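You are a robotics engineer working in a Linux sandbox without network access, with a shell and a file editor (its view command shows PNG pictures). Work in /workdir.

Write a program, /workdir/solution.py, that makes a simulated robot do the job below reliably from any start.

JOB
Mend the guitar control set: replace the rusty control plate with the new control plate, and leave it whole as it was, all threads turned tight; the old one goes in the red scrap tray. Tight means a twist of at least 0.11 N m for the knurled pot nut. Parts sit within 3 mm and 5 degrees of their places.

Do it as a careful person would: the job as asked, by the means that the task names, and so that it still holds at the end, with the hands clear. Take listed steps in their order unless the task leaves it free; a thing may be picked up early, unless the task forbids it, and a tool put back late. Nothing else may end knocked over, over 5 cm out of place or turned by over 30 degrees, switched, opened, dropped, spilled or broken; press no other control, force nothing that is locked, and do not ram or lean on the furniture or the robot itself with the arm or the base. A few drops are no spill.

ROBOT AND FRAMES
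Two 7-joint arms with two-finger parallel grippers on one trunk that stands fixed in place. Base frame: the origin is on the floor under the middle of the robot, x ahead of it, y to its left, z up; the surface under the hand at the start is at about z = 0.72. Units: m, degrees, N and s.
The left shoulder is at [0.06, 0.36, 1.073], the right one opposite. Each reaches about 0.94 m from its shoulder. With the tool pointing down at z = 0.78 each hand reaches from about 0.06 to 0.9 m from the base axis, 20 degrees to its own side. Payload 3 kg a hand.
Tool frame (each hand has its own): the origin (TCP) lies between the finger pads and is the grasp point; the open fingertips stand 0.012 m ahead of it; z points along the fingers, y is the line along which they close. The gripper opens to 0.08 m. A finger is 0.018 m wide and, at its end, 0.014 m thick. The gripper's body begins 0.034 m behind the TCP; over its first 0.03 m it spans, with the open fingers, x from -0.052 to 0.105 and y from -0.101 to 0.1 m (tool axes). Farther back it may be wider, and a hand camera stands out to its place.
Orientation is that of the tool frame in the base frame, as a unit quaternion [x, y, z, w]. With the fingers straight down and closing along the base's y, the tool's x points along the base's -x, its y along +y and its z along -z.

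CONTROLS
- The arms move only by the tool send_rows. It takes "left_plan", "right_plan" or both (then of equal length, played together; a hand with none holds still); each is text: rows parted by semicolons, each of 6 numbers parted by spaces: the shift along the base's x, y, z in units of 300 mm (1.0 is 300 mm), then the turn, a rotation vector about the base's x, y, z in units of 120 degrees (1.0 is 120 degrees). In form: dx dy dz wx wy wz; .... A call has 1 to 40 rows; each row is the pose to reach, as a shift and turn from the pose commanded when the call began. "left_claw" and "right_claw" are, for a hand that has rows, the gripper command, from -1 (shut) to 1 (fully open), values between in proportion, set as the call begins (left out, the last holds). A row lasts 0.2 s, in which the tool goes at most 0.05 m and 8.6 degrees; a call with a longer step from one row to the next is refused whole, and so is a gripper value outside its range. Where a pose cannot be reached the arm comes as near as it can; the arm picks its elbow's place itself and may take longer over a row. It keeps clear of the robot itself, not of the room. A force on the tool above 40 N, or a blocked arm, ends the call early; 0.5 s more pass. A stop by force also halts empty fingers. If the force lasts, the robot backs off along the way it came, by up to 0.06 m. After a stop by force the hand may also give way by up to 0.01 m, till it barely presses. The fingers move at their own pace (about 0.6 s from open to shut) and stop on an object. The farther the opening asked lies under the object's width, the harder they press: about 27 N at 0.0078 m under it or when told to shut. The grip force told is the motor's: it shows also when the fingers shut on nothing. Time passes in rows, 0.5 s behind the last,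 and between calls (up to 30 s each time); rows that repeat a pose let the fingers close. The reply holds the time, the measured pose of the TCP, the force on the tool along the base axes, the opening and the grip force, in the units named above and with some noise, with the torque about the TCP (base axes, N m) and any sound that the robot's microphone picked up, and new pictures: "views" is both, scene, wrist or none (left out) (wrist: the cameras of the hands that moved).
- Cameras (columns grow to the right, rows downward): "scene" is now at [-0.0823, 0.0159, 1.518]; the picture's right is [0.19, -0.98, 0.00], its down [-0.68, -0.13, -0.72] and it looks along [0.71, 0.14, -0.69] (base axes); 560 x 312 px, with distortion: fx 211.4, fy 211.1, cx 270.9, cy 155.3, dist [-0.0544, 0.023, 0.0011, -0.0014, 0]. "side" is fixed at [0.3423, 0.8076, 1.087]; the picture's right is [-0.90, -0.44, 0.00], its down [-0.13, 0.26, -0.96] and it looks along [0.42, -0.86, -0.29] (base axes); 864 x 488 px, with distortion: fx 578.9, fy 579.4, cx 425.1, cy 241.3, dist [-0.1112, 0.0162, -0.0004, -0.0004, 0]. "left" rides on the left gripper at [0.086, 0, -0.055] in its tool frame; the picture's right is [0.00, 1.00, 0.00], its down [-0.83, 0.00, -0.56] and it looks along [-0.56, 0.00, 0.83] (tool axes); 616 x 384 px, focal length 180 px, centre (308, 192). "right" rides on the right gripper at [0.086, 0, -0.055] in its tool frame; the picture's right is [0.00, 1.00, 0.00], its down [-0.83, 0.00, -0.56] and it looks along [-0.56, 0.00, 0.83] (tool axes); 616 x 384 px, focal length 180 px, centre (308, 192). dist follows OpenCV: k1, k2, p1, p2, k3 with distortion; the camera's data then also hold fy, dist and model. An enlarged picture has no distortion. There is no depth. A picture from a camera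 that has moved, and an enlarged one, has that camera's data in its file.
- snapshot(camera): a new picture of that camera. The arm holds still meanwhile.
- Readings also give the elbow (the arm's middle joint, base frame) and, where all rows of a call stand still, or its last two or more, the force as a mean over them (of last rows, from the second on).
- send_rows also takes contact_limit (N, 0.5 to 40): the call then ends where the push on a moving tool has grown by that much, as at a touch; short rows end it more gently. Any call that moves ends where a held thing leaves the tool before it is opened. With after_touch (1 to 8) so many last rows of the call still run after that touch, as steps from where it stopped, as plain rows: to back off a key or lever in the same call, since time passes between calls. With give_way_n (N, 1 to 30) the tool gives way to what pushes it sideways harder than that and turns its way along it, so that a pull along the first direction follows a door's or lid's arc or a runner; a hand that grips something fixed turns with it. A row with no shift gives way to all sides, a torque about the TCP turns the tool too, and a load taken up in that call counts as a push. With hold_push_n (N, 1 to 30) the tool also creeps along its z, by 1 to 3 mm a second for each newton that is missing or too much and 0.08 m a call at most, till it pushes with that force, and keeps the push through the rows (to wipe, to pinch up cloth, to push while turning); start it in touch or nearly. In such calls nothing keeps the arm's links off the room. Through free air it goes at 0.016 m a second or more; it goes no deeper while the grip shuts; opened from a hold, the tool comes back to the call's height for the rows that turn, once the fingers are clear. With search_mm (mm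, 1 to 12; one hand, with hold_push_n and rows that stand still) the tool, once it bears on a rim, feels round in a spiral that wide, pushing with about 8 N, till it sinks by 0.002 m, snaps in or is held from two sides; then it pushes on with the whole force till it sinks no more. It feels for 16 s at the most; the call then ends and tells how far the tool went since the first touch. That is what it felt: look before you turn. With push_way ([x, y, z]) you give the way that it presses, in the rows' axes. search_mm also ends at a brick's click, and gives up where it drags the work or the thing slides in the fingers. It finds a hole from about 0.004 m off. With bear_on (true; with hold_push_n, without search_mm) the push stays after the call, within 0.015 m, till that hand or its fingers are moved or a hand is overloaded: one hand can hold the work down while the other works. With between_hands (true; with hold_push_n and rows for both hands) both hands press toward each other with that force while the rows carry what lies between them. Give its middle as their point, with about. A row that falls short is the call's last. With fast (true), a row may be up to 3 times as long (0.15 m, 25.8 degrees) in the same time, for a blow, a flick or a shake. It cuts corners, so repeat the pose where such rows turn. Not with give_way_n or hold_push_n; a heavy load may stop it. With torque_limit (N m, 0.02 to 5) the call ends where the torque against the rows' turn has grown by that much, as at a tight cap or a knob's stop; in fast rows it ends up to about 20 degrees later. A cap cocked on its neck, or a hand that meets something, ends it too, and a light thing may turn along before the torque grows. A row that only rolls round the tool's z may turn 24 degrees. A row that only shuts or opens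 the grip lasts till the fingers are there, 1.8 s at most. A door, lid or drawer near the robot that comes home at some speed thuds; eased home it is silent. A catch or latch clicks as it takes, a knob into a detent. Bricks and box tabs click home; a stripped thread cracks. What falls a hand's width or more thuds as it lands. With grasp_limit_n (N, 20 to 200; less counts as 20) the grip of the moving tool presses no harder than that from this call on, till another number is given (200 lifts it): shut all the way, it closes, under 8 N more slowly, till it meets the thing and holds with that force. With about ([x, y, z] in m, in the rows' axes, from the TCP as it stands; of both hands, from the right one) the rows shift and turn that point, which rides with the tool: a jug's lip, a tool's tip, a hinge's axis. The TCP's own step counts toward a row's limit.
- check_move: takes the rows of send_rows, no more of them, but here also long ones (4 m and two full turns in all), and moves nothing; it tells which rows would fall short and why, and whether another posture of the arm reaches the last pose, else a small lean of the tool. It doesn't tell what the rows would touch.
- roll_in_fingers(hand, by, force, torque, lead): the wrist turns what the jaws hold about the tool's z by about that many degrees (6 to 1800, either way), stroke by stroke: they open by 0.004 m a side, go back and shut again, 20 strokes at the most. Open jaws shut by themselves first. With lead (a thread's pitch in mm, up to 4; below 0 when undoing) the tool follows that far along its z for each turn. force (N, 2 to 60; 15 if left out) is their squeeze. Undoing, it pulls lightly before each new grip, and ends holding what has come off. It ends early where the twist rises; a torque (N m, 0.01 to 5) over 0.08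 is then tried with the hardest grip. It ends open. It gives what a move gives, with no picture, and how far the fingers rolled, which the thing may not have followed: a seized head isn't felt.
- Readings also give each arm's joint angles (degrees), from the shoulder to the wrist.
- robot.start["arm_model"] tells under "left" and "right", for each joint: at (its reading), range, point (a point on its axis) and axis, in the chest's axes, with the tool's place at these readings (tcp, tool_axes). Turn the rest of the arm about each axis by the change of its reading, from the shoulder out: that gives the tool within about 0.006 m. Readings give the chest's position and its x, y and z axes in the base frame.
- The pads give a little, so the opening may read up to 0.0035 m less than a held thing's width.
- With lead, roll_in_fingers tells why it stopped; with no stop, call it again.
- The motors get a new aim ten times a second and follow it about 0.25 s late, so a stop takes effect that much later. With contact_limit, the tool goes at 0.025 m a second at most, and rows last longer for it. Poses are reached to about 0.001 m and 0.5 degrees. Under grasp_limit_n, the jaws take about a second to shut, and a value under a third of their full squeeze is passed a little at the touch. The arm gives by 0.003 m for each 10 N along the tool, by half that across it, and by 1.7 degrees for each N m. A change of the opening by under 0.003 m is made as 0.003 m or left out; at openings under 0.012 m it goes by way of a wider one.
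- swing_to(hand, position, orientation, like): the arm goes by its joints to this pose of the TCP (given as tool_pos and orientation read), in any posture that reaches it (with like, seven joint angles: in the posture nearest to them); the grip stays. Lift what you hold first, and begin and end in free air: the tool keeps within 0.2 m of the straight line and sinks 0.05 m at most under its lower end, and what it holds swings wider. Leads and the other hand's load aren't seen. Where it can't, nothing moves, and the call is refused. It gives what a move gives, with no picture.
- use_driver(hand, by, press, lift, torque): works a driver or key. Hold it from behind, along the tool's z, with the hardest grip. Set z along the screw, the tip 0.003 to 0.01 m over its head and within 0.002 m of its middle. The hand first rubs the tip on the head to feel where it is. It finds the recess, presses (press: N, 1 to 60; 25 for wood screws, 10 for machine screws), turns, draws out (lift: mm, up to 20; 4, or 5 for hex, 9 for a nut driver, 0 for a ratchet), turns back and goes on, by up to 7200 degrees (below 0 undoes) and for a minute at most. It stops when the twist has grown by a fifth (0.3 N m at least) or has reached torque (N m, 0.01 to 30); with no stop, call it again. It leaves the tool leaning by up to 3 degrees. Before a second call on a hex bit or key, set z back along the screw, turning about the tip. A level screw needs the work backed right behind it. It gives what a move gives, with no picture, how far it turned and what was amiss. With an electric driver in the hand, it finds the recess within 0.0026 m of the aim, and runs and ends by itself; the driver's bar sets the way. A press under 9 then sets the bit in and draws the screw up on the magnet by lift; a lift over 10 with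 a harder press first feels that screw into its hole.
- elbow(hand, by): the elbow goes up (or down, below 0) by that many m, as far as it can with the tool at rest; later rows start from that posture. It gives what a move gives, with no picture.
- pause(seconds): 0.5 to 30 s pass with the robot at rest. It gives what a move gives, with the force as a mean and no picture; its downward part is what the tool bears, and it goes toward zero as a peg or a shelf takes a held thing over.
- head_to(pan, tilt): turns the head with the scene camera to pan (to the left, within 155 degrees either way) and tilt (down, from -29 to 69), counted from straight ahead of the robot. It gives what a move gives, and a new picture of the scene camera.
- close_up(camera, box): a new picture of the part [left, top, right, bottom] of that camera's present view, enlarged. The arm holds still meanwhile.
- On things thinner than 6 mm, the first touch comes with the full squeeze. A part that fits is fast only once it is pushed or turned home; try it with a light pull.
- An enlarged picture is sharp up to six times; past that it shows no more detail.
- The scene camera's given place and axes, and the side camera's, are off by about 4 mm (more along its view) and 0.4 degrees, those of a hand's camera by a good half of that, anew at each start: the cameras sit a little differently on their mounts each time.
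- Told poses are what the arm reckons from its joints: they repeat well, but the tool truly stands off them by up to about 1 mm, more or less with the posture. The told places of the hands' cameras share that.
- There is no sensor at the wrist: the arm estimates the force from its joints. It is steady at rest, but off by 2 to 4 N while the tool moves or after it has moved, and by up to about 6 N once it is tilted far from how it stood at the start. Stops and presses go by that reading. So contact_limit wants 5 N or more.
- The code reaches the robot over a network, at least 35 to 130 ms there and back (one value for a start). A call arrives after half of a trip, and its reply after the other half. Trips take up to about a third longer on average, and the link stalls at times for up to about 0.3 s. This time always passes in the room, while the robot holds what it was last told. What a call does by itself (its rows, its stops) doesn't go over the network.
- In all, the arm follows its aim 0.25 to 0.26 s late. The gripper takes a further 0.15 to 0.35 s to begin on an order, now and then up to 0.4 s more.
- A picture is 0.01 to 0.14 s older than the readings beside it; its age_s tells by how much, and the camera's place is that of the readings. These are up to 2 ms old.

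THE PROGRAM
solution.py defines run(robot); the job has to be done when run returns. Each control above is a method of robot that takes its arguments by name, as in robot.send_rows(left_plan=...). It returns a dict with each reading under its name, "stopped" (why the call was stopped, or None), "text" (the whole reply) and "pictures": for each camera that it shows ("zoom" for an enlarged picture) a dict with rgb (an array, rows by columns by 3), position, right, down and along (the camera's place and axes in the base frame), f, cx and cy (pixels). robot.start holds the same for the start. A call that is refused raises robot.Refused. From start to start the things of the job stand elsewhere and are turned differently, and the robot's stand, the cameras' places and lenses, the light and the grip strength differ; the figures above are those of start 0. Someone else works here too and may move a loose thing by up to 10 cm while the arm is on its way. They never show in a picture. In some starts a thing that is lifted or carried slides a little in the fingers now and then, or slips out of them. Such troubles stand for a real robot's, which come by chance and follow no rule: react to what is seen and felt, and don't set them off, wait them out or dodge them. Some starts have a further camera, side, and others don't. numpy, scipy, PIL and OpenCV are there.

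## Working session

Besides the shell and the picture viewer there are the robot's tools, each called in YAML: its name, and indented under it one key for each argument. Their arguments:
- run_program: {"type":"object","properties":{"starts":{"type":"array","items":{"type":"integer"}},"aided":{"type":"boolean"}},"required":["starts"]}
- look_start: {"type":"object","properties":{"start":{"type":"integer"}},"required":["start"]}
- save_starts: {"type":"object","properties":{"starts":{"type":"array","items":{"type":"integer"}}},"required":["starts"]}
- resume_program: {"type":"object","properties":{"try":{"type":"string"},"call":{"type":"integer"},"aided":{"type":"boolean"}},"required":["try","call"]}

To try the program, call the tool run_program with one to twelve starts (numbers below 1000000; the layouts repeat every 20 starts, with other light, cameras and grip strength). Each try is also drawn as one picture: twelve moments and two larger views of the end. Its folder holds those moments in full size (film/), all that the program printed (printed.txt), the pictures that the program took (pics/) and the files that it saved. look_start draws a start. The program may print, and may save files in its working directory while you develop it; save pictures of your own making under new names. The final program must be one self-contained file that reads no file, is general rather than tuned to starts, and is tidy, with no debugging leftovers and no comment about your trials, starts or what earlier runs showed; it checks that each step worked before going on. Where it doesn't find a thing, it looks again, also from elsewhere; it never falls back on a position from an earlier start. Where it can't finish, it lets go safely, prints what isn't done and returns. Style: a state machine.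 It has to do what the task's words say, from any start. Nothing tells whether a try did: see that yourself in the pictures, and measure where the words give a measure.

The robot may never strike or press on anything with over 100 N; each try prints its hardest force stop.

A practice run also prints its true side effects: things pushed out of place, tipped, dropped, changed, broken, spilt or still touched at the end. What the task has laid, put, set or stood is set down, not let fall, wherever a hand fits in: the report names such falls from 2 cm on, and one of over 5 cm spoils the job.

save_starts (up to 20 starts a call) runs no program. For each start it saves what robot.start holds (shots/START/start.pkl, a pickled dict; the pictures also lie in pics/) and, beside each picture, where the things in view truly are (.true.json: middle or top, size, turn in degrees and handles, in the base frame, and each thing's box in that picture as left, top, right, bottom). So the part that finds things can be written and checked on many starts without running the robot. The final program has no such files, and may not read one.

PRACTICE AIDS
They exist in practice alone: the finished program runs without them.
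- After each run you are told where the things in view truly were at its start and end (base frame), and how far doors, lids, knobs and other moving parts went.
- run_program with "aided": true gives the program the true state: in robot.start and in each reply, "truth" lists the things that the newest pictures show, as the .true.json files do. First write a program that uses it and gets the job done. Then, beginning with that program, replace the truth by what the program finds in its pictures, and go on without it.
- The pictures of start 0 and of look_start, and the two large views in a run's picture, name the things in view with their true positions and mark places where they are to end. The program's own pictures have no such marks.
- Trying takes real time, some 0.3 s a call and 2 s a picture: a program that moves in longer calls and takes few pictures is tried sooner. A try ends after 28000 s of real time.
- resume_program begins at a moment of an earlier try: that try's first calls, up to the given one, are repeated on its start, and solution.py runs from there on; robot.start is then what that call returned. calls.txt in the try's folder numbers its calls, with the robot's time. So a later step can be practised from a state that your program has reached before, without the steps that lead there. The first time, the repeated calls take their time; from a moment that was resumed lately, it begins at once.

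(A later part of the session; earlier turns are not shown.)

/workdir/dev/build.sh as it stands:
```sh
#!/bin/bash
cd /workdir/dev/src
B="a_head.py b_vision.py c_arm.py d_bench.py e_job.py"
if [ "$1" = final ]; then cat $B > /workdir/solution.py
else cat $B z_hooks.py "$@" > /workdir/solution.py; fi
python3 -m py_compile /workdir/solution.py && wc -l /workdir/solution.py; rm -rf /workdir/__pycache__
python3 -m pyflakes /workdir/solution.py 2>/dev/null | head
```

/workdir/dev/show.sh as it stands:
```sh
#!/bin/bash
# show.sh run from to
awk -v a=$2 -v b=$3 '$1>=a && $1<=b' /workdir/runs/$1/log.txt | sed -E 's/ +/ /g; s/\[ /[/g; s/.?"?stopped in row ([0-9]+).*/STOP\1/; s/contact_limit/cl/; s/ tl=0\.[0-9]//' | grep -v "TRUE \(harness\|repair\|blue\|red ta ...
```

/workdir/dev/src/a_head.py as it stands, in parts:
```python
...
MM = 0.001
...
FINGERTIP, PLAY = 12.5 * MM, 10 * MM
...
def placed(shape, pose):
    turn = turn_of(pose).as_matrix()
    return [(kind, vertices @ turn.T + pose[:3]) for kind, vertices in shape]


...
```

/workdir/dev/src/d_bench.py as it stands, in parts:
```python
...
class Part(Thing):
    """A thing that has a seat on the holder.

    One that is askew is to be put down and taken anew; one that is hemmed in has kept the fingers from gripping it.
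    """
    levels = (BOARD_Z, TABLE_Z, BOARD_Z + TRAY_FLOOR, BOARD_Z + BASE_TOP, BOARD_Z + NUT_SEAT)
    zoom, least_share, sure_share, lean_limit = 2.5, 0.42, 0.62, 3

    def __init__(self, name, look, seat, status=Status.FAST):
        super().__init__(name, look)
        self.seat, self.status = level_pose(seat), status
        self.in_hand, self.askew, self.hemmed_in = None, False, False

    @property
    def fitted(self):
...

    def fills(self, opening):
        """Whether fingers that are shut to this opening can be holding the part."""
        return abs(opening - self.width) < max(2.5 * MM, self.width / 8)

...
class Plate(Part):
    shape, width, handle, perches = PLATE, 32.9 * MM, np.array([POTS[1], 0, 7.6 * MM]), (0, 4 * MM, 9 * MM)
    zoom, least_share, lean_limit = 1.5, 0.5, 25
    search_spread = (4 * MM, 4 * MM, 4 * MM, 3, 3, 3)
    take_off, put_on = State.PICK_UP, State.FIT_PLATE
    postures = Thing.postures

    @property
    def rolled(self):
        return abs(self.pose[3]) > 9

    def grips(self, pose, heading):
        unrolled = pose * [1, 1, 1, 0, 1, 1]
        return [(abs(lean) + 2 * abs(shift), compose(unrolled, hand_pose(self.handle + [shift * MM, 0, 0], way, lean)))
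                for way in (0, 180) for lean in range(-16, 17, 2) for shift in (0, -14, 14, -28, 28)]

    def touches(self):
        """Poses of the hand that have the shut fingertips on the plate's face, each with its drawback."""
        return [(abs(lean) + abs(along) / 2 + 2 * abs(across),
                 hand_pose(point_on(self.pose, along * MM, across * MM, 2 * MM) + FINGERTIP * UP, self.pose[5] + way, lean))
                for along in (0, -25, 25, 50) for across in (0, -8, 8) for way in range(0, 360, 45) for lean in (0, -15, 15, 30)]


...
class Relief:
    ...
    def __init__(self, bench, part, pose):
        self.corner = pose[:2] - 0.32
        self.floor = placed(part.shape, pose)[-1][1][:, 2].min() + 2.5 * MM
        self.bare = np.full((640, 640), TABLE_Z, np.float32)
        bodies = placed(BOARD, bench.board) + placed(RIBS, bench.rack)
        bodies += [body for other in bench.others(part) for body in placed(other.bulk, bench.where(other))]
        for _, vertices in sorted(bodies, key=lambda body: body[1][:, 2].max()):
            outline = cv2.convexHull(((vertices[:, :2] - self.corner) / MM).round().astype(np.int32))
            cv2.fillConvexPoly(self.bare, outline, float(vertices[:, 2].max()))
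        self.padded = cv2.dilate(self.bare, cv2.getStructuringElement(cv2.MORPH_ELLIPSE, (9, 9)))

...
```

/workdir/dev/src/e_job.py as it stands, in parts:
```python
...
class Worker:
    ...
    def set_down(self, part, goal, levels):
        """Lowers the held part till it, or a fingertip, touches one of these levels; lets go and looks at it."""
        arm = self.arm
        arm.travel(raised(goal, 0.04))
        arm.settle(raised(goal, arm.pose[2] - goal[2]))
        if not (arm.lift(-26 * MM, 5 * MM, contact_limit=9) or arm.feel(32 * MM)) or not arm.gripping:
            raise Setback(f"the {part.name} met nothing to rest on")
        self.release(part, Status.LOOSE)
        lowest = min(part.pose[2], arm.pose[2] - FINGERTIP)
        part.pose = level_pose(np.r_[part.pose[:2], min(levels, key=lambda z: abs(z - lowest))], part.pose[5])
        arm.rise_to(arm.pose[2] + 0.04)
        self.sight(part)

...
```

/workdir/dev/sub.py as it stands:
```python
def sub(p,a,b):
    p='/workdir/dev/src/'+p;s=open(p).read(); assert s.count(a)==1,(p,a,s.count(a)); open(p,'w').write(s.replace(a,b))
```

```bash
cd /workdir/runs; ls 027_start18 | head; cat 027_start18/printed.txt | tail -8 | cut -c1-250; cd ../dev; ./show.sh 027_start18 50 72 170 | head -40; for r in 027_start12 027_start3 026_start6; do grep -h "SETBACK" -B3 ../runs/$r/log.txt | sed -E 's/ +/ /g' | cut -c1-230 | grep -i "left the\|slip\|heard\|SETBACK"; done
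```

```text
calls.txt
film
film.png
log.txt
meta.pkl
pics
printed.txt
solution.py
! 58 park the right hand was stopped on its way
The new plate is on, the nuts are tight, the knobs are fast and the rusty plate is in the tray.
calls 503 t 834.2 cpu 16
 50 84.1 r 1 [0. 0. 0. 0. 0. 0.] o=32 -> [505. -30.4 889.3] h=0.5 w=32.9 g=0.1 F=[0.1, 0.5, 0.4] Mz=0.06 
 51 85.8 r 6 [129.8 -3.7 -60.3 -0. 0.1 -0.2] -> [634.4 -34. 829. ] h=0.2 w=32.9 g=0.0 F=[-1.4, -1.3, 0.4] Mz=0.04 
 52 85.8 fit HOLDER [52] q=0.96 [635. -30.2 729. 0. 0. -89.7] d [0.2 -0.1 0. 0. 0. 0. ] 
 53 87.3 r 3 [0.6 -0.2 0. 0.3 -0.1 0. ] -> [635.2 -34.1 828.8] h=0.1 w=32.9 g=0.1 F=[-0.5, -0.2, 0.2] Mz=0.04 
 54 89.7 r 9 [-0.2 -0.1 -34.8 -0.2 -0.1 0.1] {'cl': 9} -> [635.3 -34.6 794. ] h=0.1 w=32.9 g=0.2 F=[1.5, -1.1, 1.2] Mz=-0.02 
 55 91.2 r 1 [0. 0. 0. 0. 0. 0.] o=0 {'grasp_limit_n': 200} -> [635.4 -34.4 794.2] h=0.6 w=19.0 g=23.4 F=[-0.3, 0.8, 0.0] Mz=0.03 
 56 93.8 r 10 [0. 0. 20. 0. 0. 0.] -> [634.8 -33.9 814.2] h=0.6 w=19.0 g=22.7 F=[-0.2, 0.0, -0.2] Mz=-0.18 ['heard: pop']
 56 93.8 == park middle knob
 56 93.8 - free_spot middle knob
 57 95.0 r 3 [0. 0. 11.8 -0. 0. -0. ] -> [634.8 -33.9 825.6] h=0.6 w=19.0 g=23.1 F=[-0.6, 0.8, 0.4] Mz=-0.06 
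 58 96.6 r 6 [-75.6 53. 0.4 0.1 0. -0.3] -> [559.6 19. 826.1] h=0.1 w=0.0 g=18.1 F=[-0.1, 0.5, -0.9] Mz=-0.04 [STOP6
 58 96.6 !! SETBACK park the right hand was stopped on its way
 58 96.6 == recover middle knob
 59 97.3 r 1 [0. 0. 0. 0. 0. 0.] -> [559.6 19. 826.2] h=0.1 w=0.0 g=17.5 F=[-0.6, 0.6, -0.5] Mz=-0.05 
 60 98.5 r 1 [0. 0. 0. 0. 0. 0.] o=10 -> [559.6 18.9 826.2] h=0.1 w=10.1 g=0.1 F=[-0.6, 0.5, -0.5] Mz=-0.06 
 60 98.5 == find middle knob
 60 98.5 - search middle knob 
 61 100.1 r 5 [-40.3 0.1 77.8 0.1 0.1 0.1] -> [519.4 19.2 904. ] h=0.1 w=10.1 g=0.1 F=[-0.4, -0.1, -0.4] Mz=-0.04 
 62 100.1 TRUE knurled pot nut [0.634, -0.088, 0.775] -90.0 0
 62 100.1 TRUE knurled control knob [0.553, 0.013, 0.739] -102.0 0
 62 100.1 cand [62] ['0.90 [551.8 13.2 729. 0. ]', '0.18 [523.3 133.2 729. 0. ]', '0.17 [577.3 100.2 729. 0. ]']
 63 101.6 r 4 [32.4 -6. -55. -0. 0.1 0.1] -> [551.5 12.9 848.2] h=0.6 w=10.1 g=0.0 F=[1.6, 1.3, 1.3] Mz=-0.06 
 65 105.0 r 14 [0.3 0.3 0.8 0.2 0. 89.7] -> [552.2 13.3 849.6] h=90.1 w=10.1 g=0.2 F=[0.1, -0.6, 0.1] Mz=-0.02 
 66 105.0 fit KNOB [64, 66] q=0.99 [553.4 12.9 729. 0. 0. 0.1] d [1.6 -0.3 0. 0. 0. 0.1] 
 66 105.0 == undo_nut outer nut
 67 109.4 r 14 [-47.2 -44.1 39.4 0. 0. -89.8] -> [505.2 -30.9 888.7] h=0.3 w=10.1 g=0.1 F=[0.6, -1.4, -0.1] Mz=-0.06 
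 69 110.9 r 1 [0. 0. 0. 0. 0. 0.] o=24 -> [505.1 -30.9 888.6] h=0.3 w=24.0 g=0.0 F=[0.5, -1.4, -0.1] Mz=-0.05 
 70 112.6 r 6 [130.1 -57.3 -62.6 -0.3 0.2 -0.1] -> [635.1 -88.9 826.3] h=-0.1 w=24.0 g=0.1 F=[-1.1, 0.9, -0.3] Mz=0.01 
 71 113.8 r 3 [0.1 0.7 -6.8 0.3 -0.2 0.4] -> [635.3 -87.9 819.7] h=0.5 w=24.0 g=0.1 F=[-0.8, 0.1, -1.5] Mz=-0.12 
 72 113.8 fit HOLDER [72] q=0.93 [634.3 -30.4 729. 0. 0. -89.8] d [-0.7 -0.2 0. 0. 0. -0. ] 
 252 443.2 !! SETBACK fit_plate the new plate does not pass the shafts
 370 634.3 !! SETBACK pick_up the middle nut is not where it was
 483 819.2 r 5 [ 0. 0. 48.5 -0. 0. -0. ] -> [559.7 -52.4 826.4] h=2.7 tl=0.2 w=0.0 g=18.1 F=[-2.1, 2.0, 0.6] Mz=0.06 ['stopped in row 5 (right hand): the held thing left the tool; the commanded pose is now the measured one']
 483 819.2 !! SETBACK fit_knob the right hand was stopped on its way
 235 404.6 l 5 [ 0. 0. 45.2 0. 0. 0. ] -> [694.5 160.5 826.7] h=-89.7 tl=0.6 w=0.0 g=18.8 F=[0.3, -0.1, -0.3] Mz=0.03 ['stopped in row 4 (left hand): the held thing left the tool; the commanded pose is now the measured one']
 235 404.6 !! SETBACK fit_plate the left hand was stopped on its way
 440 727.8 !! SETBACK tighten_nut the outer nut does not get tight
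 671 1102.6 !! SETBACK fit_knob the middle knob does not go onto its shaft
```

```bash
cd /workdir/runs; for k in KNOB NUT; do echo $k; cat 027*/log.txt 03[015]*/log.txt | grep "fit $k \[[0-9]*\] " | sed -E 's/.*q=([0-9]\.[0-9]).*/\1/' | sort | uniq -c | tr '\n' ' '; echo; done; grep -H "fit KNOB \[[0-9]*\] q=0.[0-5]" 027*/log.txt 03[015]*/log.txt | sed -E 's/ +/ /g' | cut -c1-130; grep -H "fit NUT \[[0-9]*\] q=0.[45]" 027*/log.txt 03[015]*/log.txt | sed -E 's/ +/ /g' | cut -c1-130 | head -30
```

```text
KNOB
      1 0.1       1 0.2       3 0.3      10 0.4       2 0.5      11 0.6      33 0.7      27 0.8      50 0.9      20 1.0 
NUT
      2 0.0       2 0.1       2 0.2       9 0.6      76 0.7      79 0.8      42 0.9 
035_start117/log.txt: 617 1130.3 fit KNOB [617] q=0.14 [464.4 -22.2 720. 0. 0. 7.2] d [ 3.3 -0.2 0. 0. 0. -0.1] 
035_start117/log.txt: 657 1202.2 fit KNOB [657] q=0.22 [464.1 38.1 729.7 90. 0. 288. ] d [ 0.3 -0.3 0. 0. 0. -1.1] 
035_start118/log.txt: 544 909.8 fit KNOB [544] q=0.53 [479.2 -75.8 720. 0. 0. 1.1] d [0.3 0.1 0. 0. 0. 1.7] 
035_start120/log.txt: 46 80.1 fit KNOB [46] q=0.49 [607.4 78.2 729. 0. 0. -89.6] d [-5.7 0. 0. 0. 0. 0.3] 
035_start120/log.txt: 568 1054.4 fit KNOB [568] q=0.46 [607.6 78.4 729. 0. 0. -88.7] d [0.2 0.2 0. 0. 0. 1. ] 
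035_start120/log.txt: 575 1065.7 fit KNOB [575] q=0.40 [603.9 78.5 729. 0. 0. -88.7] d [-3.7 0.1 0. 0. 0. -0.1] 
035_start121/log.txt: 513 875.7 fit KNOB [513] q=0.58 [ 528.8 -108.2 720. 0. 0. -82.8] d [-0. -0.3 0. 0. 0. 5.7] 
035_start123/log.txt: 558 947.2 fit KNOB [558] q=0.44 [588.3 -32.1 729. 0. 0. -92.4] d [ 0.8 -0.1 0. 0. 0. -1.1] 
035_start123/log.txt: 563 954.6 fit KNOB [563] q=0.43 [585.1 -32.7 729. 0. 0. -92.2] d [-3.2 -0.6 0. 0. 0. 0.2] 
035_start123/log.txt: 572 968.1 fit KNOB [572] q=0.32 [583.6 -32.9 729. 0. 0. -90.6] d [-1.5 -0.2 0. 0. 0. 1.5] 
035_start123/log.txt: 606 1048.1 fit KNOB [606] q=0.47 [610.4 -34.8 729. 0. 0. -91.8] d [-3.7 0.7 0. 0. 0. 0.9] 
035_start123/log.txt: 609 1051.2 fit KNOB [609] q=0.46 [610.7 -34.8 729. 0. 0. -91.2] d [0.3 0. 0. 0. 0. 0.6] 
035_start123/log.txt: 613 1058.7 fit KNOB [613] q=0.39 [607. -34.2 729. 0. 0. -89.7] d [-3.7 0.5 0. 0. 0. 1.5] 
035_start123/log.txt: 642 1115.7 fit KNOB [642] q=0.46 [612.2 -41.4 729. 0. 0. -92.7] d [-1.3 0.2 0. 0. 0. -1.3] 
035_start123/log.txt: 645 1118.5 fit KNOB [645] q=0.47 [613. -42.4 729. 0. 0. -92.9] d [ 0.8 -1. 0. 0. 0. -0.2] 
035_start123/log.txt: 652 1129.8 fit KNOB [652] q=0.38 [608.5 -43.1 729. 0. 0. -96.4] d [-4.5 -0.7 0. 0. 0. -3.5] 
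035_start123/log.txt: 680 1181.7 fit KNOB [680] q=0.47 [612.4 -32.7 729. 0. 0. -93.7] d [-1.8 0.8 0. 0. 0. -0.8] 
```

```bash
cd /workdir/dev; cat > /tmp/ed.py <<'EOF'
from sub import sub
sub('e_job.py', "lowest = min(part.pose[2], arm.pose[2] - FINGERTIP)", "lowest = min(part.lowest(part.pose), arm.pose[2] - FINGERTIP)")
sub('d_bench.py', "zoom, least_share, sure_share, lean_limit = 2.5, 0.42, 0.62, 3", "zoom, least_share, sure_share, lean_limit = 2.5, 0.52, 0.62, 3")
sub('d_bench.py', "zoom, least_share, lean_limit = 1.5, 0.5, 25", "zoom, lean_limit = 1.5, 25")
sub('d_bench.py', '''    def fills(self, opening):''', '''    def lowest(self, pose):
        return placed(self.shape, pose)[-1][1][:, 2].min()

    def fills(self, opening):''')
sub('d_bench.py', "self.floor = placed(part.shape, pose)[-1][1][:, 2].min() + 2.5 * MM", "self.floor = part.lowest(pose) + 2.5 * MM")
EOF
PYTHONPATH=. python3 /tmp/ed.py; ./build.sh; cd ../runs; grep -H "DROP.*nut" */log.txt | wc -l; grep -l "TRUE knurled pot nut.* \(1[0-9][0-9]\|[6-9][0-9]\)$" */log.txt
```

```text
1529 /workdir/solution.py
25
028_start19/log.txt
035_start116/log.txt
035_start122/log.txt
```

run_program:
  starts: [124,125,126,127,128,129,130,131,132,133,134,135]
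  aided: true

```text
start 124: the program ran to its end; ended at 886 s after 516 calls; force stops 0; side effects: none; picture: runs/036_start124/film.png
truly, at the start (base frame, m): new control plate middle [0.545, 0.265, 0.739], turned -90.0 degrees; knurled pot nut middle [0.585, 0.066, 0.775], turned -90.0 degrees; knurled control knob middle [0.585, 0.066, 0.79], turned -90.0 degrees; knurled pot nut middle [0.585, 0.012, 0.775], turned -90.0 degrees; knurled control knob middle [0.585, 0.012, 0.79], turned -90.0 degrees; rusty control plate middle [0.585, 0.07, 0.771], turned -90.0 degrees; scrap tray top [0.595, -0.13, 0.733], turned -90.0 degrees; red scrap tray middle [0.595, -0.13, 0.74], turned -90.0 degrees; harness holder middle [0.585, 0.07, 0.761], turned -90.0 degrees; blue flannel middle [0.73, -0.351, 0.737], its own corners [[0.7, -0.278, 0.721], [0.656, -0.379, 0.722], [0.753, -0.447, 0.727], [0.804, -0.271, 0.723]], 30% lying open; repair parts board middle [0.595, 0.07, 0.729], turned -90.0 degrees; repair leaflet middle [0.818, 0.002, 0.853], turned -90.0 degrees
truly, at the end (base frame, m): new control plate middle [0.582, 0.07, 0.771], turned -91.0 degrees; knurled pot nut middle [0.583, 0.066, 0.775], turned 126.0 degrees; knurled control knob middle [0.583, 0.066, 0.79], turned -93.0 degrees; knurled pot nut middle [0.582, 0.012, 0.775], turned 121.0 degrees; knurled control knob middle [0.582, 0.012, 0.79], turned -89.0 degrees; rusty control plate middle [0.595, -0.13, 0.734], turned 180.0 degrees; scrap tray top [0.595, -0.13, 0.733], turned -90.0 degrees; blue flannel middle [0.73, -0.351, 0.737], its own corners [[0.7, -0.278, 0.721], [0.656, -0.379, 0.722], [0.753, -0.447, 0.727], [0.804, -0.271, 0.723]], 30% lying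 open
The new plate is on, the nuts are tight, the knobs are fast and the rusty plate is in the tray.
calls 516 t 885.8 cpu 17

start 125: the program ran to its end; ended at 885 s after 524 calls; force stops 2, the hardest at 40 N; side effects: none; picture: runs/036_start125/film.png
truly, at the start (base frame, m): new control plate middle [0.545, 0.215, 0.739], turned -90.0 degrees; knurled pot nut middle [0.585, 0.016, 0.775], turned -90.0 degrees; knurled control knob middle [0.585, 0.016, 0.79], turned -90.0 degrees; knurled pot nut middle [0.585, -0.038, 0.775], turned -90.0 degrees; knurled control knob middle [0.585, -0.038, 0.79], turned -90.0 degrees; rusty control plate middle [0.585, 0.02, 0.771], turned -90.0 degrees; scrap tray top [0.595, -0.18, 0.733], turned -90.0 degrees; red scrap tray middle [0.595, -0.18, 0.74], turned -90.0 degrees; blue flannel middle [0.73, -0.401, 0.737], its own corners [[0.7, -0.328, 0.721], [0.656, -0.429, 0.722], [0.753, -0.497, 0.727], [0.804, -0.321, 0.723]], 30% lying open; harness holder middle [0.585, 0.02, 0.761], turned -90.0 degrees; repair parts board middle [0.595, 0.02, 0.729], turned -90.0 degrees; repair leaflet middle [0.834, 0.041, 0.853], turned -90.0 degrees
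truly, at the end (base frame, m): new control plate middle [0.587, 0.019, 0.771], turned -90.0 degrees; knurled pot nut middle [0.587, 0.016, 0.775], turned -48.0 degrees; knurled control knob middle [0.587, 0.016, 0.79], turned -87.0 degrees; knurled pot nut middle [0.586, -0.038, 0.775], turned -146.0 degrees; knurled control knob middle [0.586, -0.038, 0.79], turned -88.0 degrees; rusty control plate middle [0.595, -0.18, 0.734], turned 180.0 degrees; scrap tray top [0.596, -0.18, 0.733], turned -90.0 degrees; blue flannel middle [0.73, -0.401, 0.737], its own corners [[0.7, -0.328, 0.721], [0.656, -0.429, 0.722], [0.753, -0.497, 0.727], [0.804, -0.321, 0.723]], 30% lying open; red scrap tray middle [0.596, -0.18, 0.74], turned -90.0 degrees
! 16 survey the left camera's views of the holder disagree
The new plate is on, the nuts are tight, the knobs are fast and the rusty plate is in the tray.
calls 524 t 885.4 cpu 19

start 126: the program ran to its end; ended at 869 s after 502 calls; force stops 0; side effects: none; picture: runs/036_start126/film.png
truly, at the start (base frame, m): new control plate middle [0.695, 0.215, 0.739], turned -90.0 degrees; knurled pot nut middle [0.735, 0.016, 0.775], turned -90.0 degrees; knurled control knob middle [0.735, 0.016, 0.79], turned -90.0 degrees; knurled pot nut middle [0.735, -0.038, 0.775], turned -90.0 degrees; knurled control knob middle [0.735, -0.038, 0.79], turned -90.0 degrees; rusty control plate middle [0.735, 0.02, 0.771], turned -90.0 degrees; scrap tray top [0.745, -0.18, 0.733], turned -90.0 degrees; harness holder middle [0.735, 0.02, 0.761], turned -90.0 degrees; repair parts board middle [0.745, 0.02, 0.729], turned -90.0 degrees; red scrap tray middle [0.745, -0.18, 0.74], turned -90.0 degrees
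truly, at the end (base frame, m): new control plate middle [0.735, 0.017, 0.771], turned -90.0 degrees; knurled pot nut middle [0.736, 0.014, 0.775], turned -109.0 degrees; knurled control knob middle [0.736, 0.014, 0.79], turned -90.0 degrees; knurled pot nut middle [0.735, -0.04, 0.775], turned -107.0 degrees; knurled control knob middle [0.735, -0.04, 0.79], turned -93.0 degrees; rusty control plate middle [0.745, -0.181, 0.734], turned 179.0 degrees; scrap tray top [0.745, -0.18, 0.733], turned -90.0 degrees
! 254 pick_up the outer nut is not where it was
The new plate is on, the nuts are tight, the knobs are fast and the rusty plate is in the tray.
calls 502 t 869.1 cpu 16

start 127: the program ran to its end; ended at 862 s after 505 calls; force stops 0; side effects: none; picture: runs/036_start127/film.png
truly, at the start (base frame, m): new control plate middle [0.695, 0.265, 0.739], turned -90.0 degrees; knurled pot nut middle [0.735, 0.066, 0.775], turned -90.0 degrees; knurled control knob middle [0.735, 0.066, 0.79], turned -90.0 degrees; knurled pot nut middle [0.735, 0.012, 0.775], turned -90.0 degrees; knurled control knob middle [0.735, 0.012, 0.79], turned -90.0 degrees; rusty control plate middle [0.735, 0.07, 0.771], turned -90.0 degrees; scrap tray top [0.745, -0.13, 0.733], turned -90.0 degrees; red scrap tray middle [0.745, -0.13, 0.74], turned -90.0 degrees; harness holder middle [0.735, 0.07, 0.761], turned -90.0 degrees; repair parts board middle [0.745, 0.07, 0.729], turned -90.0 degrees
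truly, at the end (base frame, m): new control plate middle [0.736, 0.07, 0.771], turned -90.0 degrees; knurled pot nut middle [0.737, 0.065, 0.775], turned 126.0 degrees; knurled control knob middle [0.737, 0.065, 0.79], turned -87.0 degrees; knurled pot nut middle [0.736, 0.011, 0.775], turned 124.0 degrees; knurled control knob middle [0.736, 0.011, 0.79], turned -88.0 degrees; rusty control plate middle [0.744, -0.13, 0.734], turned -180.0 degrees; scrap tray top [0.745, -0.13, 0.733], turned -90.0 degrees
The new plate is on, the nuts are tight, the knobs are fast and the rusty plate is in the tray.
calls 505 t 861.9 cpu 17

start 128: the program ran to its end; ended at 818 s after 489 calls; force stops 1, the hardest at 40 N; side effects: none; picture: runs/036_start128/film.png
truly, at the start (base frame, m): new control plate middle [0.545, 0.115, 0.739], turned -90.0 degrees; knurled pot nut middle [0.585, -0.084, 0.775], turned -90.0 degrees; knurled control knob middle [0.585, -0.084, 0.79], turned -90.0 degrees; knurled pot nut middle [0.585, -0.138, 0.775], turned -90.0 degrees; knurled control knob middle [0.585, -0.138, 0.79], turned -90.0 degrees; rusty control plate middle [0.585, -0.08, 0.771], turned -90.0 degrees; scrap tray top [0.595, -0.28, 0.733], turned -90.0 degrees; red scrap tray middle [0.595, -0.28, 0.74], turned -90.0 degrees; harness holder middle [0.585, -0.08, 0.761], turned -90.0 degrees; repair parts board middle [0.595, -0.08, 0.729], turned -90.0 degrees; blue flannel middle [0.73, -0.501, 0.737], its own corners [[0.7, -0.428, 0.721], [0.656, -0.528, 0.722], [0.753, -0.597, 0.727], [0.804, -0.421, 0.723]], 30% lying open; repair leaflet middle [0.852, -0.045, 0.853], turned -91.0 degrees
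truly, at the end (base frame, m): new control plate middle [0.585, -0.08, 0.771], turned -91.0 degrees; knurled pot nut middle [0.585, -0.083, 0.775], turned -130.0 degrees; knurled control knob middle [0.585, -0.083, 0.79], turned -92.0 degrees; knurled pot nut middle [0.584, -0.137, 0.775], turned -119.0 degrees; knurled control knob middle [0.584, -0.137, 0.79], turned -92.0 degrees; rusty control plate middle [0.595, -0.279, 0.734], turned 180.0 degrees; scrap tray top [0.595, -0.28, 0.733], turned -90.0 degrees; red scrap tray middle [0.595, -0.28, 0.74], turned -90.0 degrees; blue flannel middle [0.73, -0.501, 0.737], its own corners [[0.7, -0.428, 0.721], [0.656, -0.528, 0.722], [0.753, -0.597, 0.727], [0.804, -0.421, 0.723]], 30% lying open
The new plate is on, the nuts are tight, the knobs are fast and the rusty plate is in the tray.
calls 489 t 817.5 cpu 15

start 129: the program ran to its end; ended at 846 s after 500 calls; force stops 0; side effects: none; picture: runs/036_start129/film.png
truly, at the start (base frame, m): new control plate middle [0.545, 0.165, 0.739], turned -90.0 degrees; knurled pot nut middle [0.585, -0.034, 0.775], turned -90.0 degrees; knurled control knob middle [0.585, -0.034, 0.79], turned -90.0 degrees; knurled pot nut middle [0.585, -0.088, 0.775], turned -90.0 degrees; knurled control knob middle [0.585, -0.088, 0.79], turned -90.0 degrees; rusty control plate middle [0.585, -0.03, 0.771], turned -90.0 degrees; scrap tray top [0.595, -0.23, 0.733], turned -90.0 degrees; red scrap tray middle [0.595, -0.23, 0.74], turned -90.0 degrees; blue flannel middle [0.73, -0.451, 0.737], its own corners [[0.7, -0.378, 0.721], [0.656, -0.479, 0.722], [0.753, -0.547, 0.727], [0.804, -0.371, 0.723]], 30% lying open; harness holder middle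 [0.585, -0.03, 0.761], turned -90.0 degrees; repair parts board middle [0.595, -0.03, 0.729], turned -90.0 degrees; repair leaflet middle [0.828, -0.04, 0.853], turned -88.0 degrees
truly, at the end (base frame, m): new control plate middle [0.584, -0.03, 0.771], turned -90.0 degrees; knurled pot nut middle [0.585, -0.034, 0.775], turned -112.0 degrees; knurled control knob middle [0.585, -0.034, 0.79], turned -92.0 degrees; knurled pot nut middle [0.585, -0.088, 0.775], turned -114.0 degrees; knurled control knob middle [0.585, -0.088, 0.79], turned -86.0 degrees; rusty control plate middle [0.595, -0.23, 0.734], turned 180.0 degrees; scrap tray top [0.596, -0.23, 0.733], turned -90.0 degrees; red scrap tray middle [0.596, -0.23, 0.74], turned -90.0 degrees; blue flannel middle [0.73, -0.451, 0.737], its own corners [[0.7, -0.378, 0.721], [0.656, -0.479, 0.722], [0.753, -0.547, 0.727], [0.804, -0.371, 0.723]], 30% lying open
The new plate is on, the nuts are tight, the knobs are fast and the rusty plate is in the tray.
calls 500 t 845.9 cpu 16

start 130: the program ran to its end; ended at 1096 s after 638 calls; force stops 0; side effects: none; picture: runs/036_start130/film.png
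truly, at the start (base frame, m): new control plate middle [0.645, 0.215, 0.739], turned -90.0 degrees; knurled pot nut middle [0.685, 0.016, 0.775], turned -90.0 degrees; knurled control knob middle [0.685, 0.016, 0.79], turned -90.0 degrees; knurled pot nut middle [0.685, -0.038, 0.775], turned -90.0 degrees; knurled control knob middle [0.685, -0.038, 0.79], turned -90.0 degrees; rusty control plate middle [0.685, 0.02, 0.771], turned -90.0 degrees; scrap tray top [0.695, -0.18, 0.733], turned -90.0 degrees; red scrap tray middle [0.695, -0.18, 0.74], turned -90.0 degrees; harness holder middle [0.685, 0.02, 0.761], turned -90.0 degrees; repair parts board middle [0.695, 0.02, 0.729], turned -90.0 degrees; blue flannel middle [0.83, -0.401, 0.737], its own corners [[0.8, -0.328, 0.721], [0.756, -0.429, 0.722], [0.853, -0.497, 0.727], [0.904, -0.321, 0.723]], 30% lying open
truly, at the end (base frame, m): new control plate middle [0.686, 0.02, 0.771], turned -90.0 degrees; knurled pot nut middle [0.686, 0.016, 0.775], turned 1.0 degrees; knurled control knob middle [0.531, -0.017, 0.73], turned -90.0 degrees; knurled pot nut middle [0.686, -0.038, 0.775], turned -104.0 degrees; knurled control knob middle [0.74, -0.029, 0.738], turned -88.0 degrees; rusty control plate middle [0.695, -0.179, 0.734], turned -180.0 degrees; scrap tray top [0.696, -0.18, 0.733], turned -90.0 degrees
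! 495 fit_knob the outer knob does not go onto its shaft
! 503 fit_knob the outer knob does not go onto its shaft
! 547 press_knob the right hand fell short of its aim
! 555 press_knob the right hand fell short of its aim
! 570 pull_knob the outer knob is not in the fingers
! 581 pull_knob the outer knob is not in the fingers
! 597 pull_knob the outer knob is not in the fingers
! 607 pull_knob the outer knob is not in the fingers
! 622 pull_knob the outer knob is not in the fingers
! 632 pull_knob the outer knob is not in the fingers
Stopped: the outer knob is not in the fingers. Not done: outer knob, middle knob.
calls 638 t 1096.1 cpu 20

start 131: the program ran to its end; ended at 871 s after 520 calls; force stops 1, the hardest at 40 N; side effects: none; picture: runs/036_start131/film.png
truly, at the start (base frame, m): new control plate middle [0.595, 0.165, 0.739], turned -90.0 degrees; knurled pot nut middle [0.635, -0.034, 0.775], turned -90.0 degrees; knurled control knob middle [0.635, -0.034, 0.79], turned -90.0 degrees; knurled pot nut middle [0.635, -0.088, 0.775], turned -90.0 degrees; knurled control knob middle [0.635, -0.088, 0.79], turned -90.0 degrees; rusty control plate middle [0.635, -0.03, 0.771], turned -90.0 degrees; scrap tray top [0.645, -0.23, 0.733], turned -90.0 degrees; red scrap tray middle [0.645, -0.23, 0.74], turned -90.0 degrees; harness holder middle [0.635, -0.03, 0.761], turned -90.0 degrees; repair parts board middle [0.645, -0.03, 0.729], turned -90.0 degrees; blue flannel middle [0.78, -0.451, 0.737], its own corners [[0.75, -0.378, 0.721], [0.706, -0.479, 0.722], [0.803, -0.547, 0.727], [0.854, -0.371, 0.723]], 30% lying open; repair leaflet middle [0.9, -0.076, 0.853], turned -94.0 degrees
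truly, at the end (base frame, m): new control plate middle [0.635, -0.031, 0.771], turned -91.0 degrees; knurled pot nut middle [0.635, -0.034, 0.775], turned 42.0 degrees; knurled control knob middle [0.635, -0.034, 0.79], turned -87.0 degrees; knurled pot nut middle [0.634, -0.088, 0.775], turned -129.0 degrees; knurled control knob middle [0.634, -0.088, 0.79], turned -70.0 degrees; rusty control plate middle [0.643, -0.23, 0.734], turned 180.0 degrees; scrap tray top [0.645, -0.23, 0.733], turned -90.0 degrees; red scrap tray middle [0.645, -0.23, 0.74], turned -90.0 degrees; blue flannel middle [0.78, -0.451, 0.737], its own corners [[0.75, -0.378, 0.721], [0.706, -0.479, 0.722], [0.803, -0.547, 0.727], [0.854, -0.371, 0.723]], 30% lying open
! 188 park the middle nut met nothing to rest on
! 271 pick_up the outer nut is not where it was
The new plate is on, the nuts are tight, the knobs are fast and the rusty plate is in the tray.
calls 520 t 870.9 cpu 17

start 132: the program ran to its end; ended at 851 s after 493 calls; force stops 0; side effects: none; picture: runs/036_start132/film.png
truly, at the start (base frame, m): new control plate middle [0.595, 0.165, 0.739], turned -90.0 degrees; knurled pot nut middle [0.635, -0.034, 0.775], turned -90.0 degrees; knurled control knob middle [0.635, -0.034, 0.79], turned -90.0 degrees; knurled pot nut middle [0.635, -0.088, 0.775], turned -90.0 degrees; knurled control knob middle [0.635, -0.088, 0.79], turned -90.0 degrees; rusty control plate middle [0.635, -0.03, 0.771], turned -90.0 degrees; scrap tray top [0.645, -0.23, 0.733], turned -90.0 degrees; red scrap tray middle [0.645, -0.23, 0.74], turned -90.0 degrees; blue flannel middle [0.78, -0.451, 0.737], its own corners [[0.75, -0.378, 0.721], [0.706, -0.478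, 0.722], [0.803, -0.547, 0.727], [0.854, -0.371, 0.723]], 30% lying open; harness holder middle [0.635, -0.03, 0.761], turned -90.0 degrees; repair parts board middle [0.645, -0.03, 0.729], turned -90.0 degrees
truly, at the end (base frame, m): new control plate middle [0.634, -0.029, 0.771], turned -90.0 degrees; knurled pot nut middle [0.635, -0.033, 0.775], turned -104.0 degrees; knurled control knob middle [0.635, -0.033, 0.79], turned -91.0 degrees; knurled pot nut middle [0.634, -0.087, 0.775], turned -105.0 degrees; knurled control knob middle [0.634, -0.087, 0.79], turned -92.0 degrees; rusty control plate middle [0.646, -0.23, 0.734], turned 180.0 degrees; scrap tray top [0.646, -0.23, 0.733], turned -90.0 degrees; red scrap tray middle [0.646, -0.23, 0.74], turned -90.0 degrees; blue flannel middle [0.78, -0.451, 0.737], its own corners [[0.75, -0.378, 0.721], [0.706, -0.478, 0.722], [0.803, -0.547, 0.727], [0.854, -0.371, 0.723]], 30% lying open
The new plate is on, the nuts are tight, the knobs are fast and the rusty plate is in the tray.
calls 493 t 850.9 cpu 17

start 133: the program ran to its end; ended at 884 s after 514 calls; force stops 0; side effects: none; picture: runs/036_start133/film.png
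truly, at the start (base frame, m): new control plate middle [0.645, 0.265, 0.739], turned -90.0 degrees; knurled pot nut middle [0.685, 0.066, 0.775], turned -90.0 degrees; knurled control knob middle [0.685, 0.066, 0.79], turned -90.0 degrees; knurled pot nut middle [0.685, 0.012, 0.775], turned -90.0 degrees; knurled control knob middle [0.685, 0.012, 0.79], turned -90.0 degrees; rusty control plate middle [0.685, 0.07, 0.771], turned -90.0 degrees; scrap tray top [0.695, -0.13, 0.733], turned -90.0 degrees; red scrap tray middle [0.695, -0.13, 0.74], turned -90.0 degrees; harness holder middle [0.685, 0.07, 0.761], turned -90.0 degrees; repair parts board middle [0.695, 0.07, 0.729], turned -90.0 degrees; blue flannel middle [0.83, -0.351, 0.737], its own corners [[0.8, -0.278, 0.721], [0.756, -0.379, 0.722], [0.853, -0.447, 0.727], [0.904, -0.271, 0.723]], 30% lying open
truly, at the end (base frame, m): new control plate middle [0.686, 0.07, 0.771], turned -92.0 degrees; knurled pot nut middle [0.686, 0.066, 0.775], turned 122.0 degrees; knurled control knob middle [0.686, 0.066, 0.79], turned -92.0 degrees; knurled pot nut middle [0.684, 0.012, 0.775], turned 47.0 degrees; knurled control knob middle [0.684, 0.012, 0.79], turned -92.0 degrees; rusty control plate middle [0.695, -0.128, 0.734], turned 180.0 degrees; scrap tray top [0.696, -0.13, 0.733], turned -90.0 degrees
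The new plate is on, the nuts are tight, the knobs are fast and the rusty plate is in the tray.
calls 514 t 884.1 cpu 17

start 134: the program ran to its end; ended at 835 s after 491 calls; force stops 0; side effects: none; picture: runs/036_start134/film.png
truly, at the start (base frame, m): new control plate middle [0.545, 0.215, 0.739], turned -90.0 degrees; knurled pot nut middle [0.585, 0.016, 0.775], turned -90.0 degrees; knurled control knob middle [0.585, 0.016, 0.79], turned -90.0 degrees; knurled pot nut middle [0.585, -0.038, 0.775], turned -90.0 degrees; knurled control knob middle [0.585, -0.038, 0.79], turned -90.0 degrees; rusty control plate middle [0.585, 0.02, 0.771], turned -90.0 degrees; scrap tray top [0.595, -0.18, 0.733], turned -90.0 degrees; red scrap tray middle [0.595, -0.18, 0.74], turned -90.0 degrees; harness holder middle [0.585, 0.02, 0.761], turned -90.0 degrees; repair parts board middle [0.595, 0.02, 0.729], turned -90.0 degrees; blue flannel middle [0.73, -0.401, 0.737], its own corners [[0.7, -0.328, 0.721], [0.656, -0.429, 0.722], [0.753, -0.497, 0.727], [0.804, -0.321, 0.723]], 30% lying open; repair leaflet middle [0.846, -0.014, 0.853], turned -95.0 degrees
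truly, at the end (base frame, m): new control plate middle [0.586, 0.017, 0.771], turned -91.0 degrees; knurled pot nut middle [0.585, 0.014, 0.775], turned -153.0 degrees; knurled control knob middle [0.585, 0.014, 0.79], turned -87.0 degrees; knurled pot nut middle [0.585, -0.04, 0.775], turned -167.0 degrees; knurled control knob middle [0.585, -0.04, 0.79], turned -89.0 degrees; rusty control plate middle [0.595, -0.18, 0.734], turned 180.0 degrees; scrap tray top [0.596, -0.18, 0.733], turned -90.0 degrees; blue flannel middle [0.73, -0.401, 0.737], its own corners [[0.7, -0.328, 0.721], [0.656, -0.429, 0.722], [0.753, -0.497, 0.727], [0.804, -0.321, 0.723]], 30% lying open; red scrap tray middle [0.596, -0.18, 0.74], turned -90.0 degrees
The new plate is on, the nuts are tight, the knobs are fast and the rusty plate is in the tray.
calls 491 t 835.4 cpu 15

start 135: the program ran to its end; ended at 856 s after 501 calls; force stops 0; side effects: none; picture: runs/036_start135/film.png
truly, at the start (base frame, m): new control plate middle [0.695, 0.165, 0.739], turned -90.0 degrees; knurled pot nut middle [0.735, -0.034, 0.775], turned -90.0 degrees; knurled control knob middle [0.735, -0.034, 0.79], turned -90.0 degrees; knurled pot nut middle [0.735, -0.088, 0.775], turned -90.0 degrees; knurled control knob middle [0.735, -0.088, 0.79], turned -90.0 degrees; rusty control plate middle [0.735, -0.03, 0.771], turned -90.0 degrees; scrap tray top [0.745, -0.23, 0.733], turned -90.0 degrees; red scrap tray middle [0.745, -0.23, 0.74], turned -90.0 degrees; harness holder middle [0.735, -0.03, 0.761], turned -90.0 degrees; repair parts board middle [0.745, -0.03, 0.729], turned -90.0 degrees
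truly, at the end (base frame, m): new control plate middle [0.734, -0.03, 0.771], turned -90.0 degrees; knurled pot nut middle [0.735, -0.034, 0.775], turned -118.0 degrees; knurled control knob middle [0.735, -0.034, 0.79], turned -91.0 degrees; knurled pot nut middle [0.735, -0.088, 0.775], turned -118.0 degrees; knurled control knob middle [0.735, -0.088, 0.79], turned -90.0 degrees; rusty control plate middle [0.742, -0.23, 0.734], turned 180.0 degrees; scrap tray top [0.745, -0.23, 0.733], turned -90.0 degrees
! 66 park the middle knob is not where it was
The new plate is on, the nuts are tight, the knobs are fast and the rusty plate is in the tray.
calls 501 t 856.0 cpu 16
```

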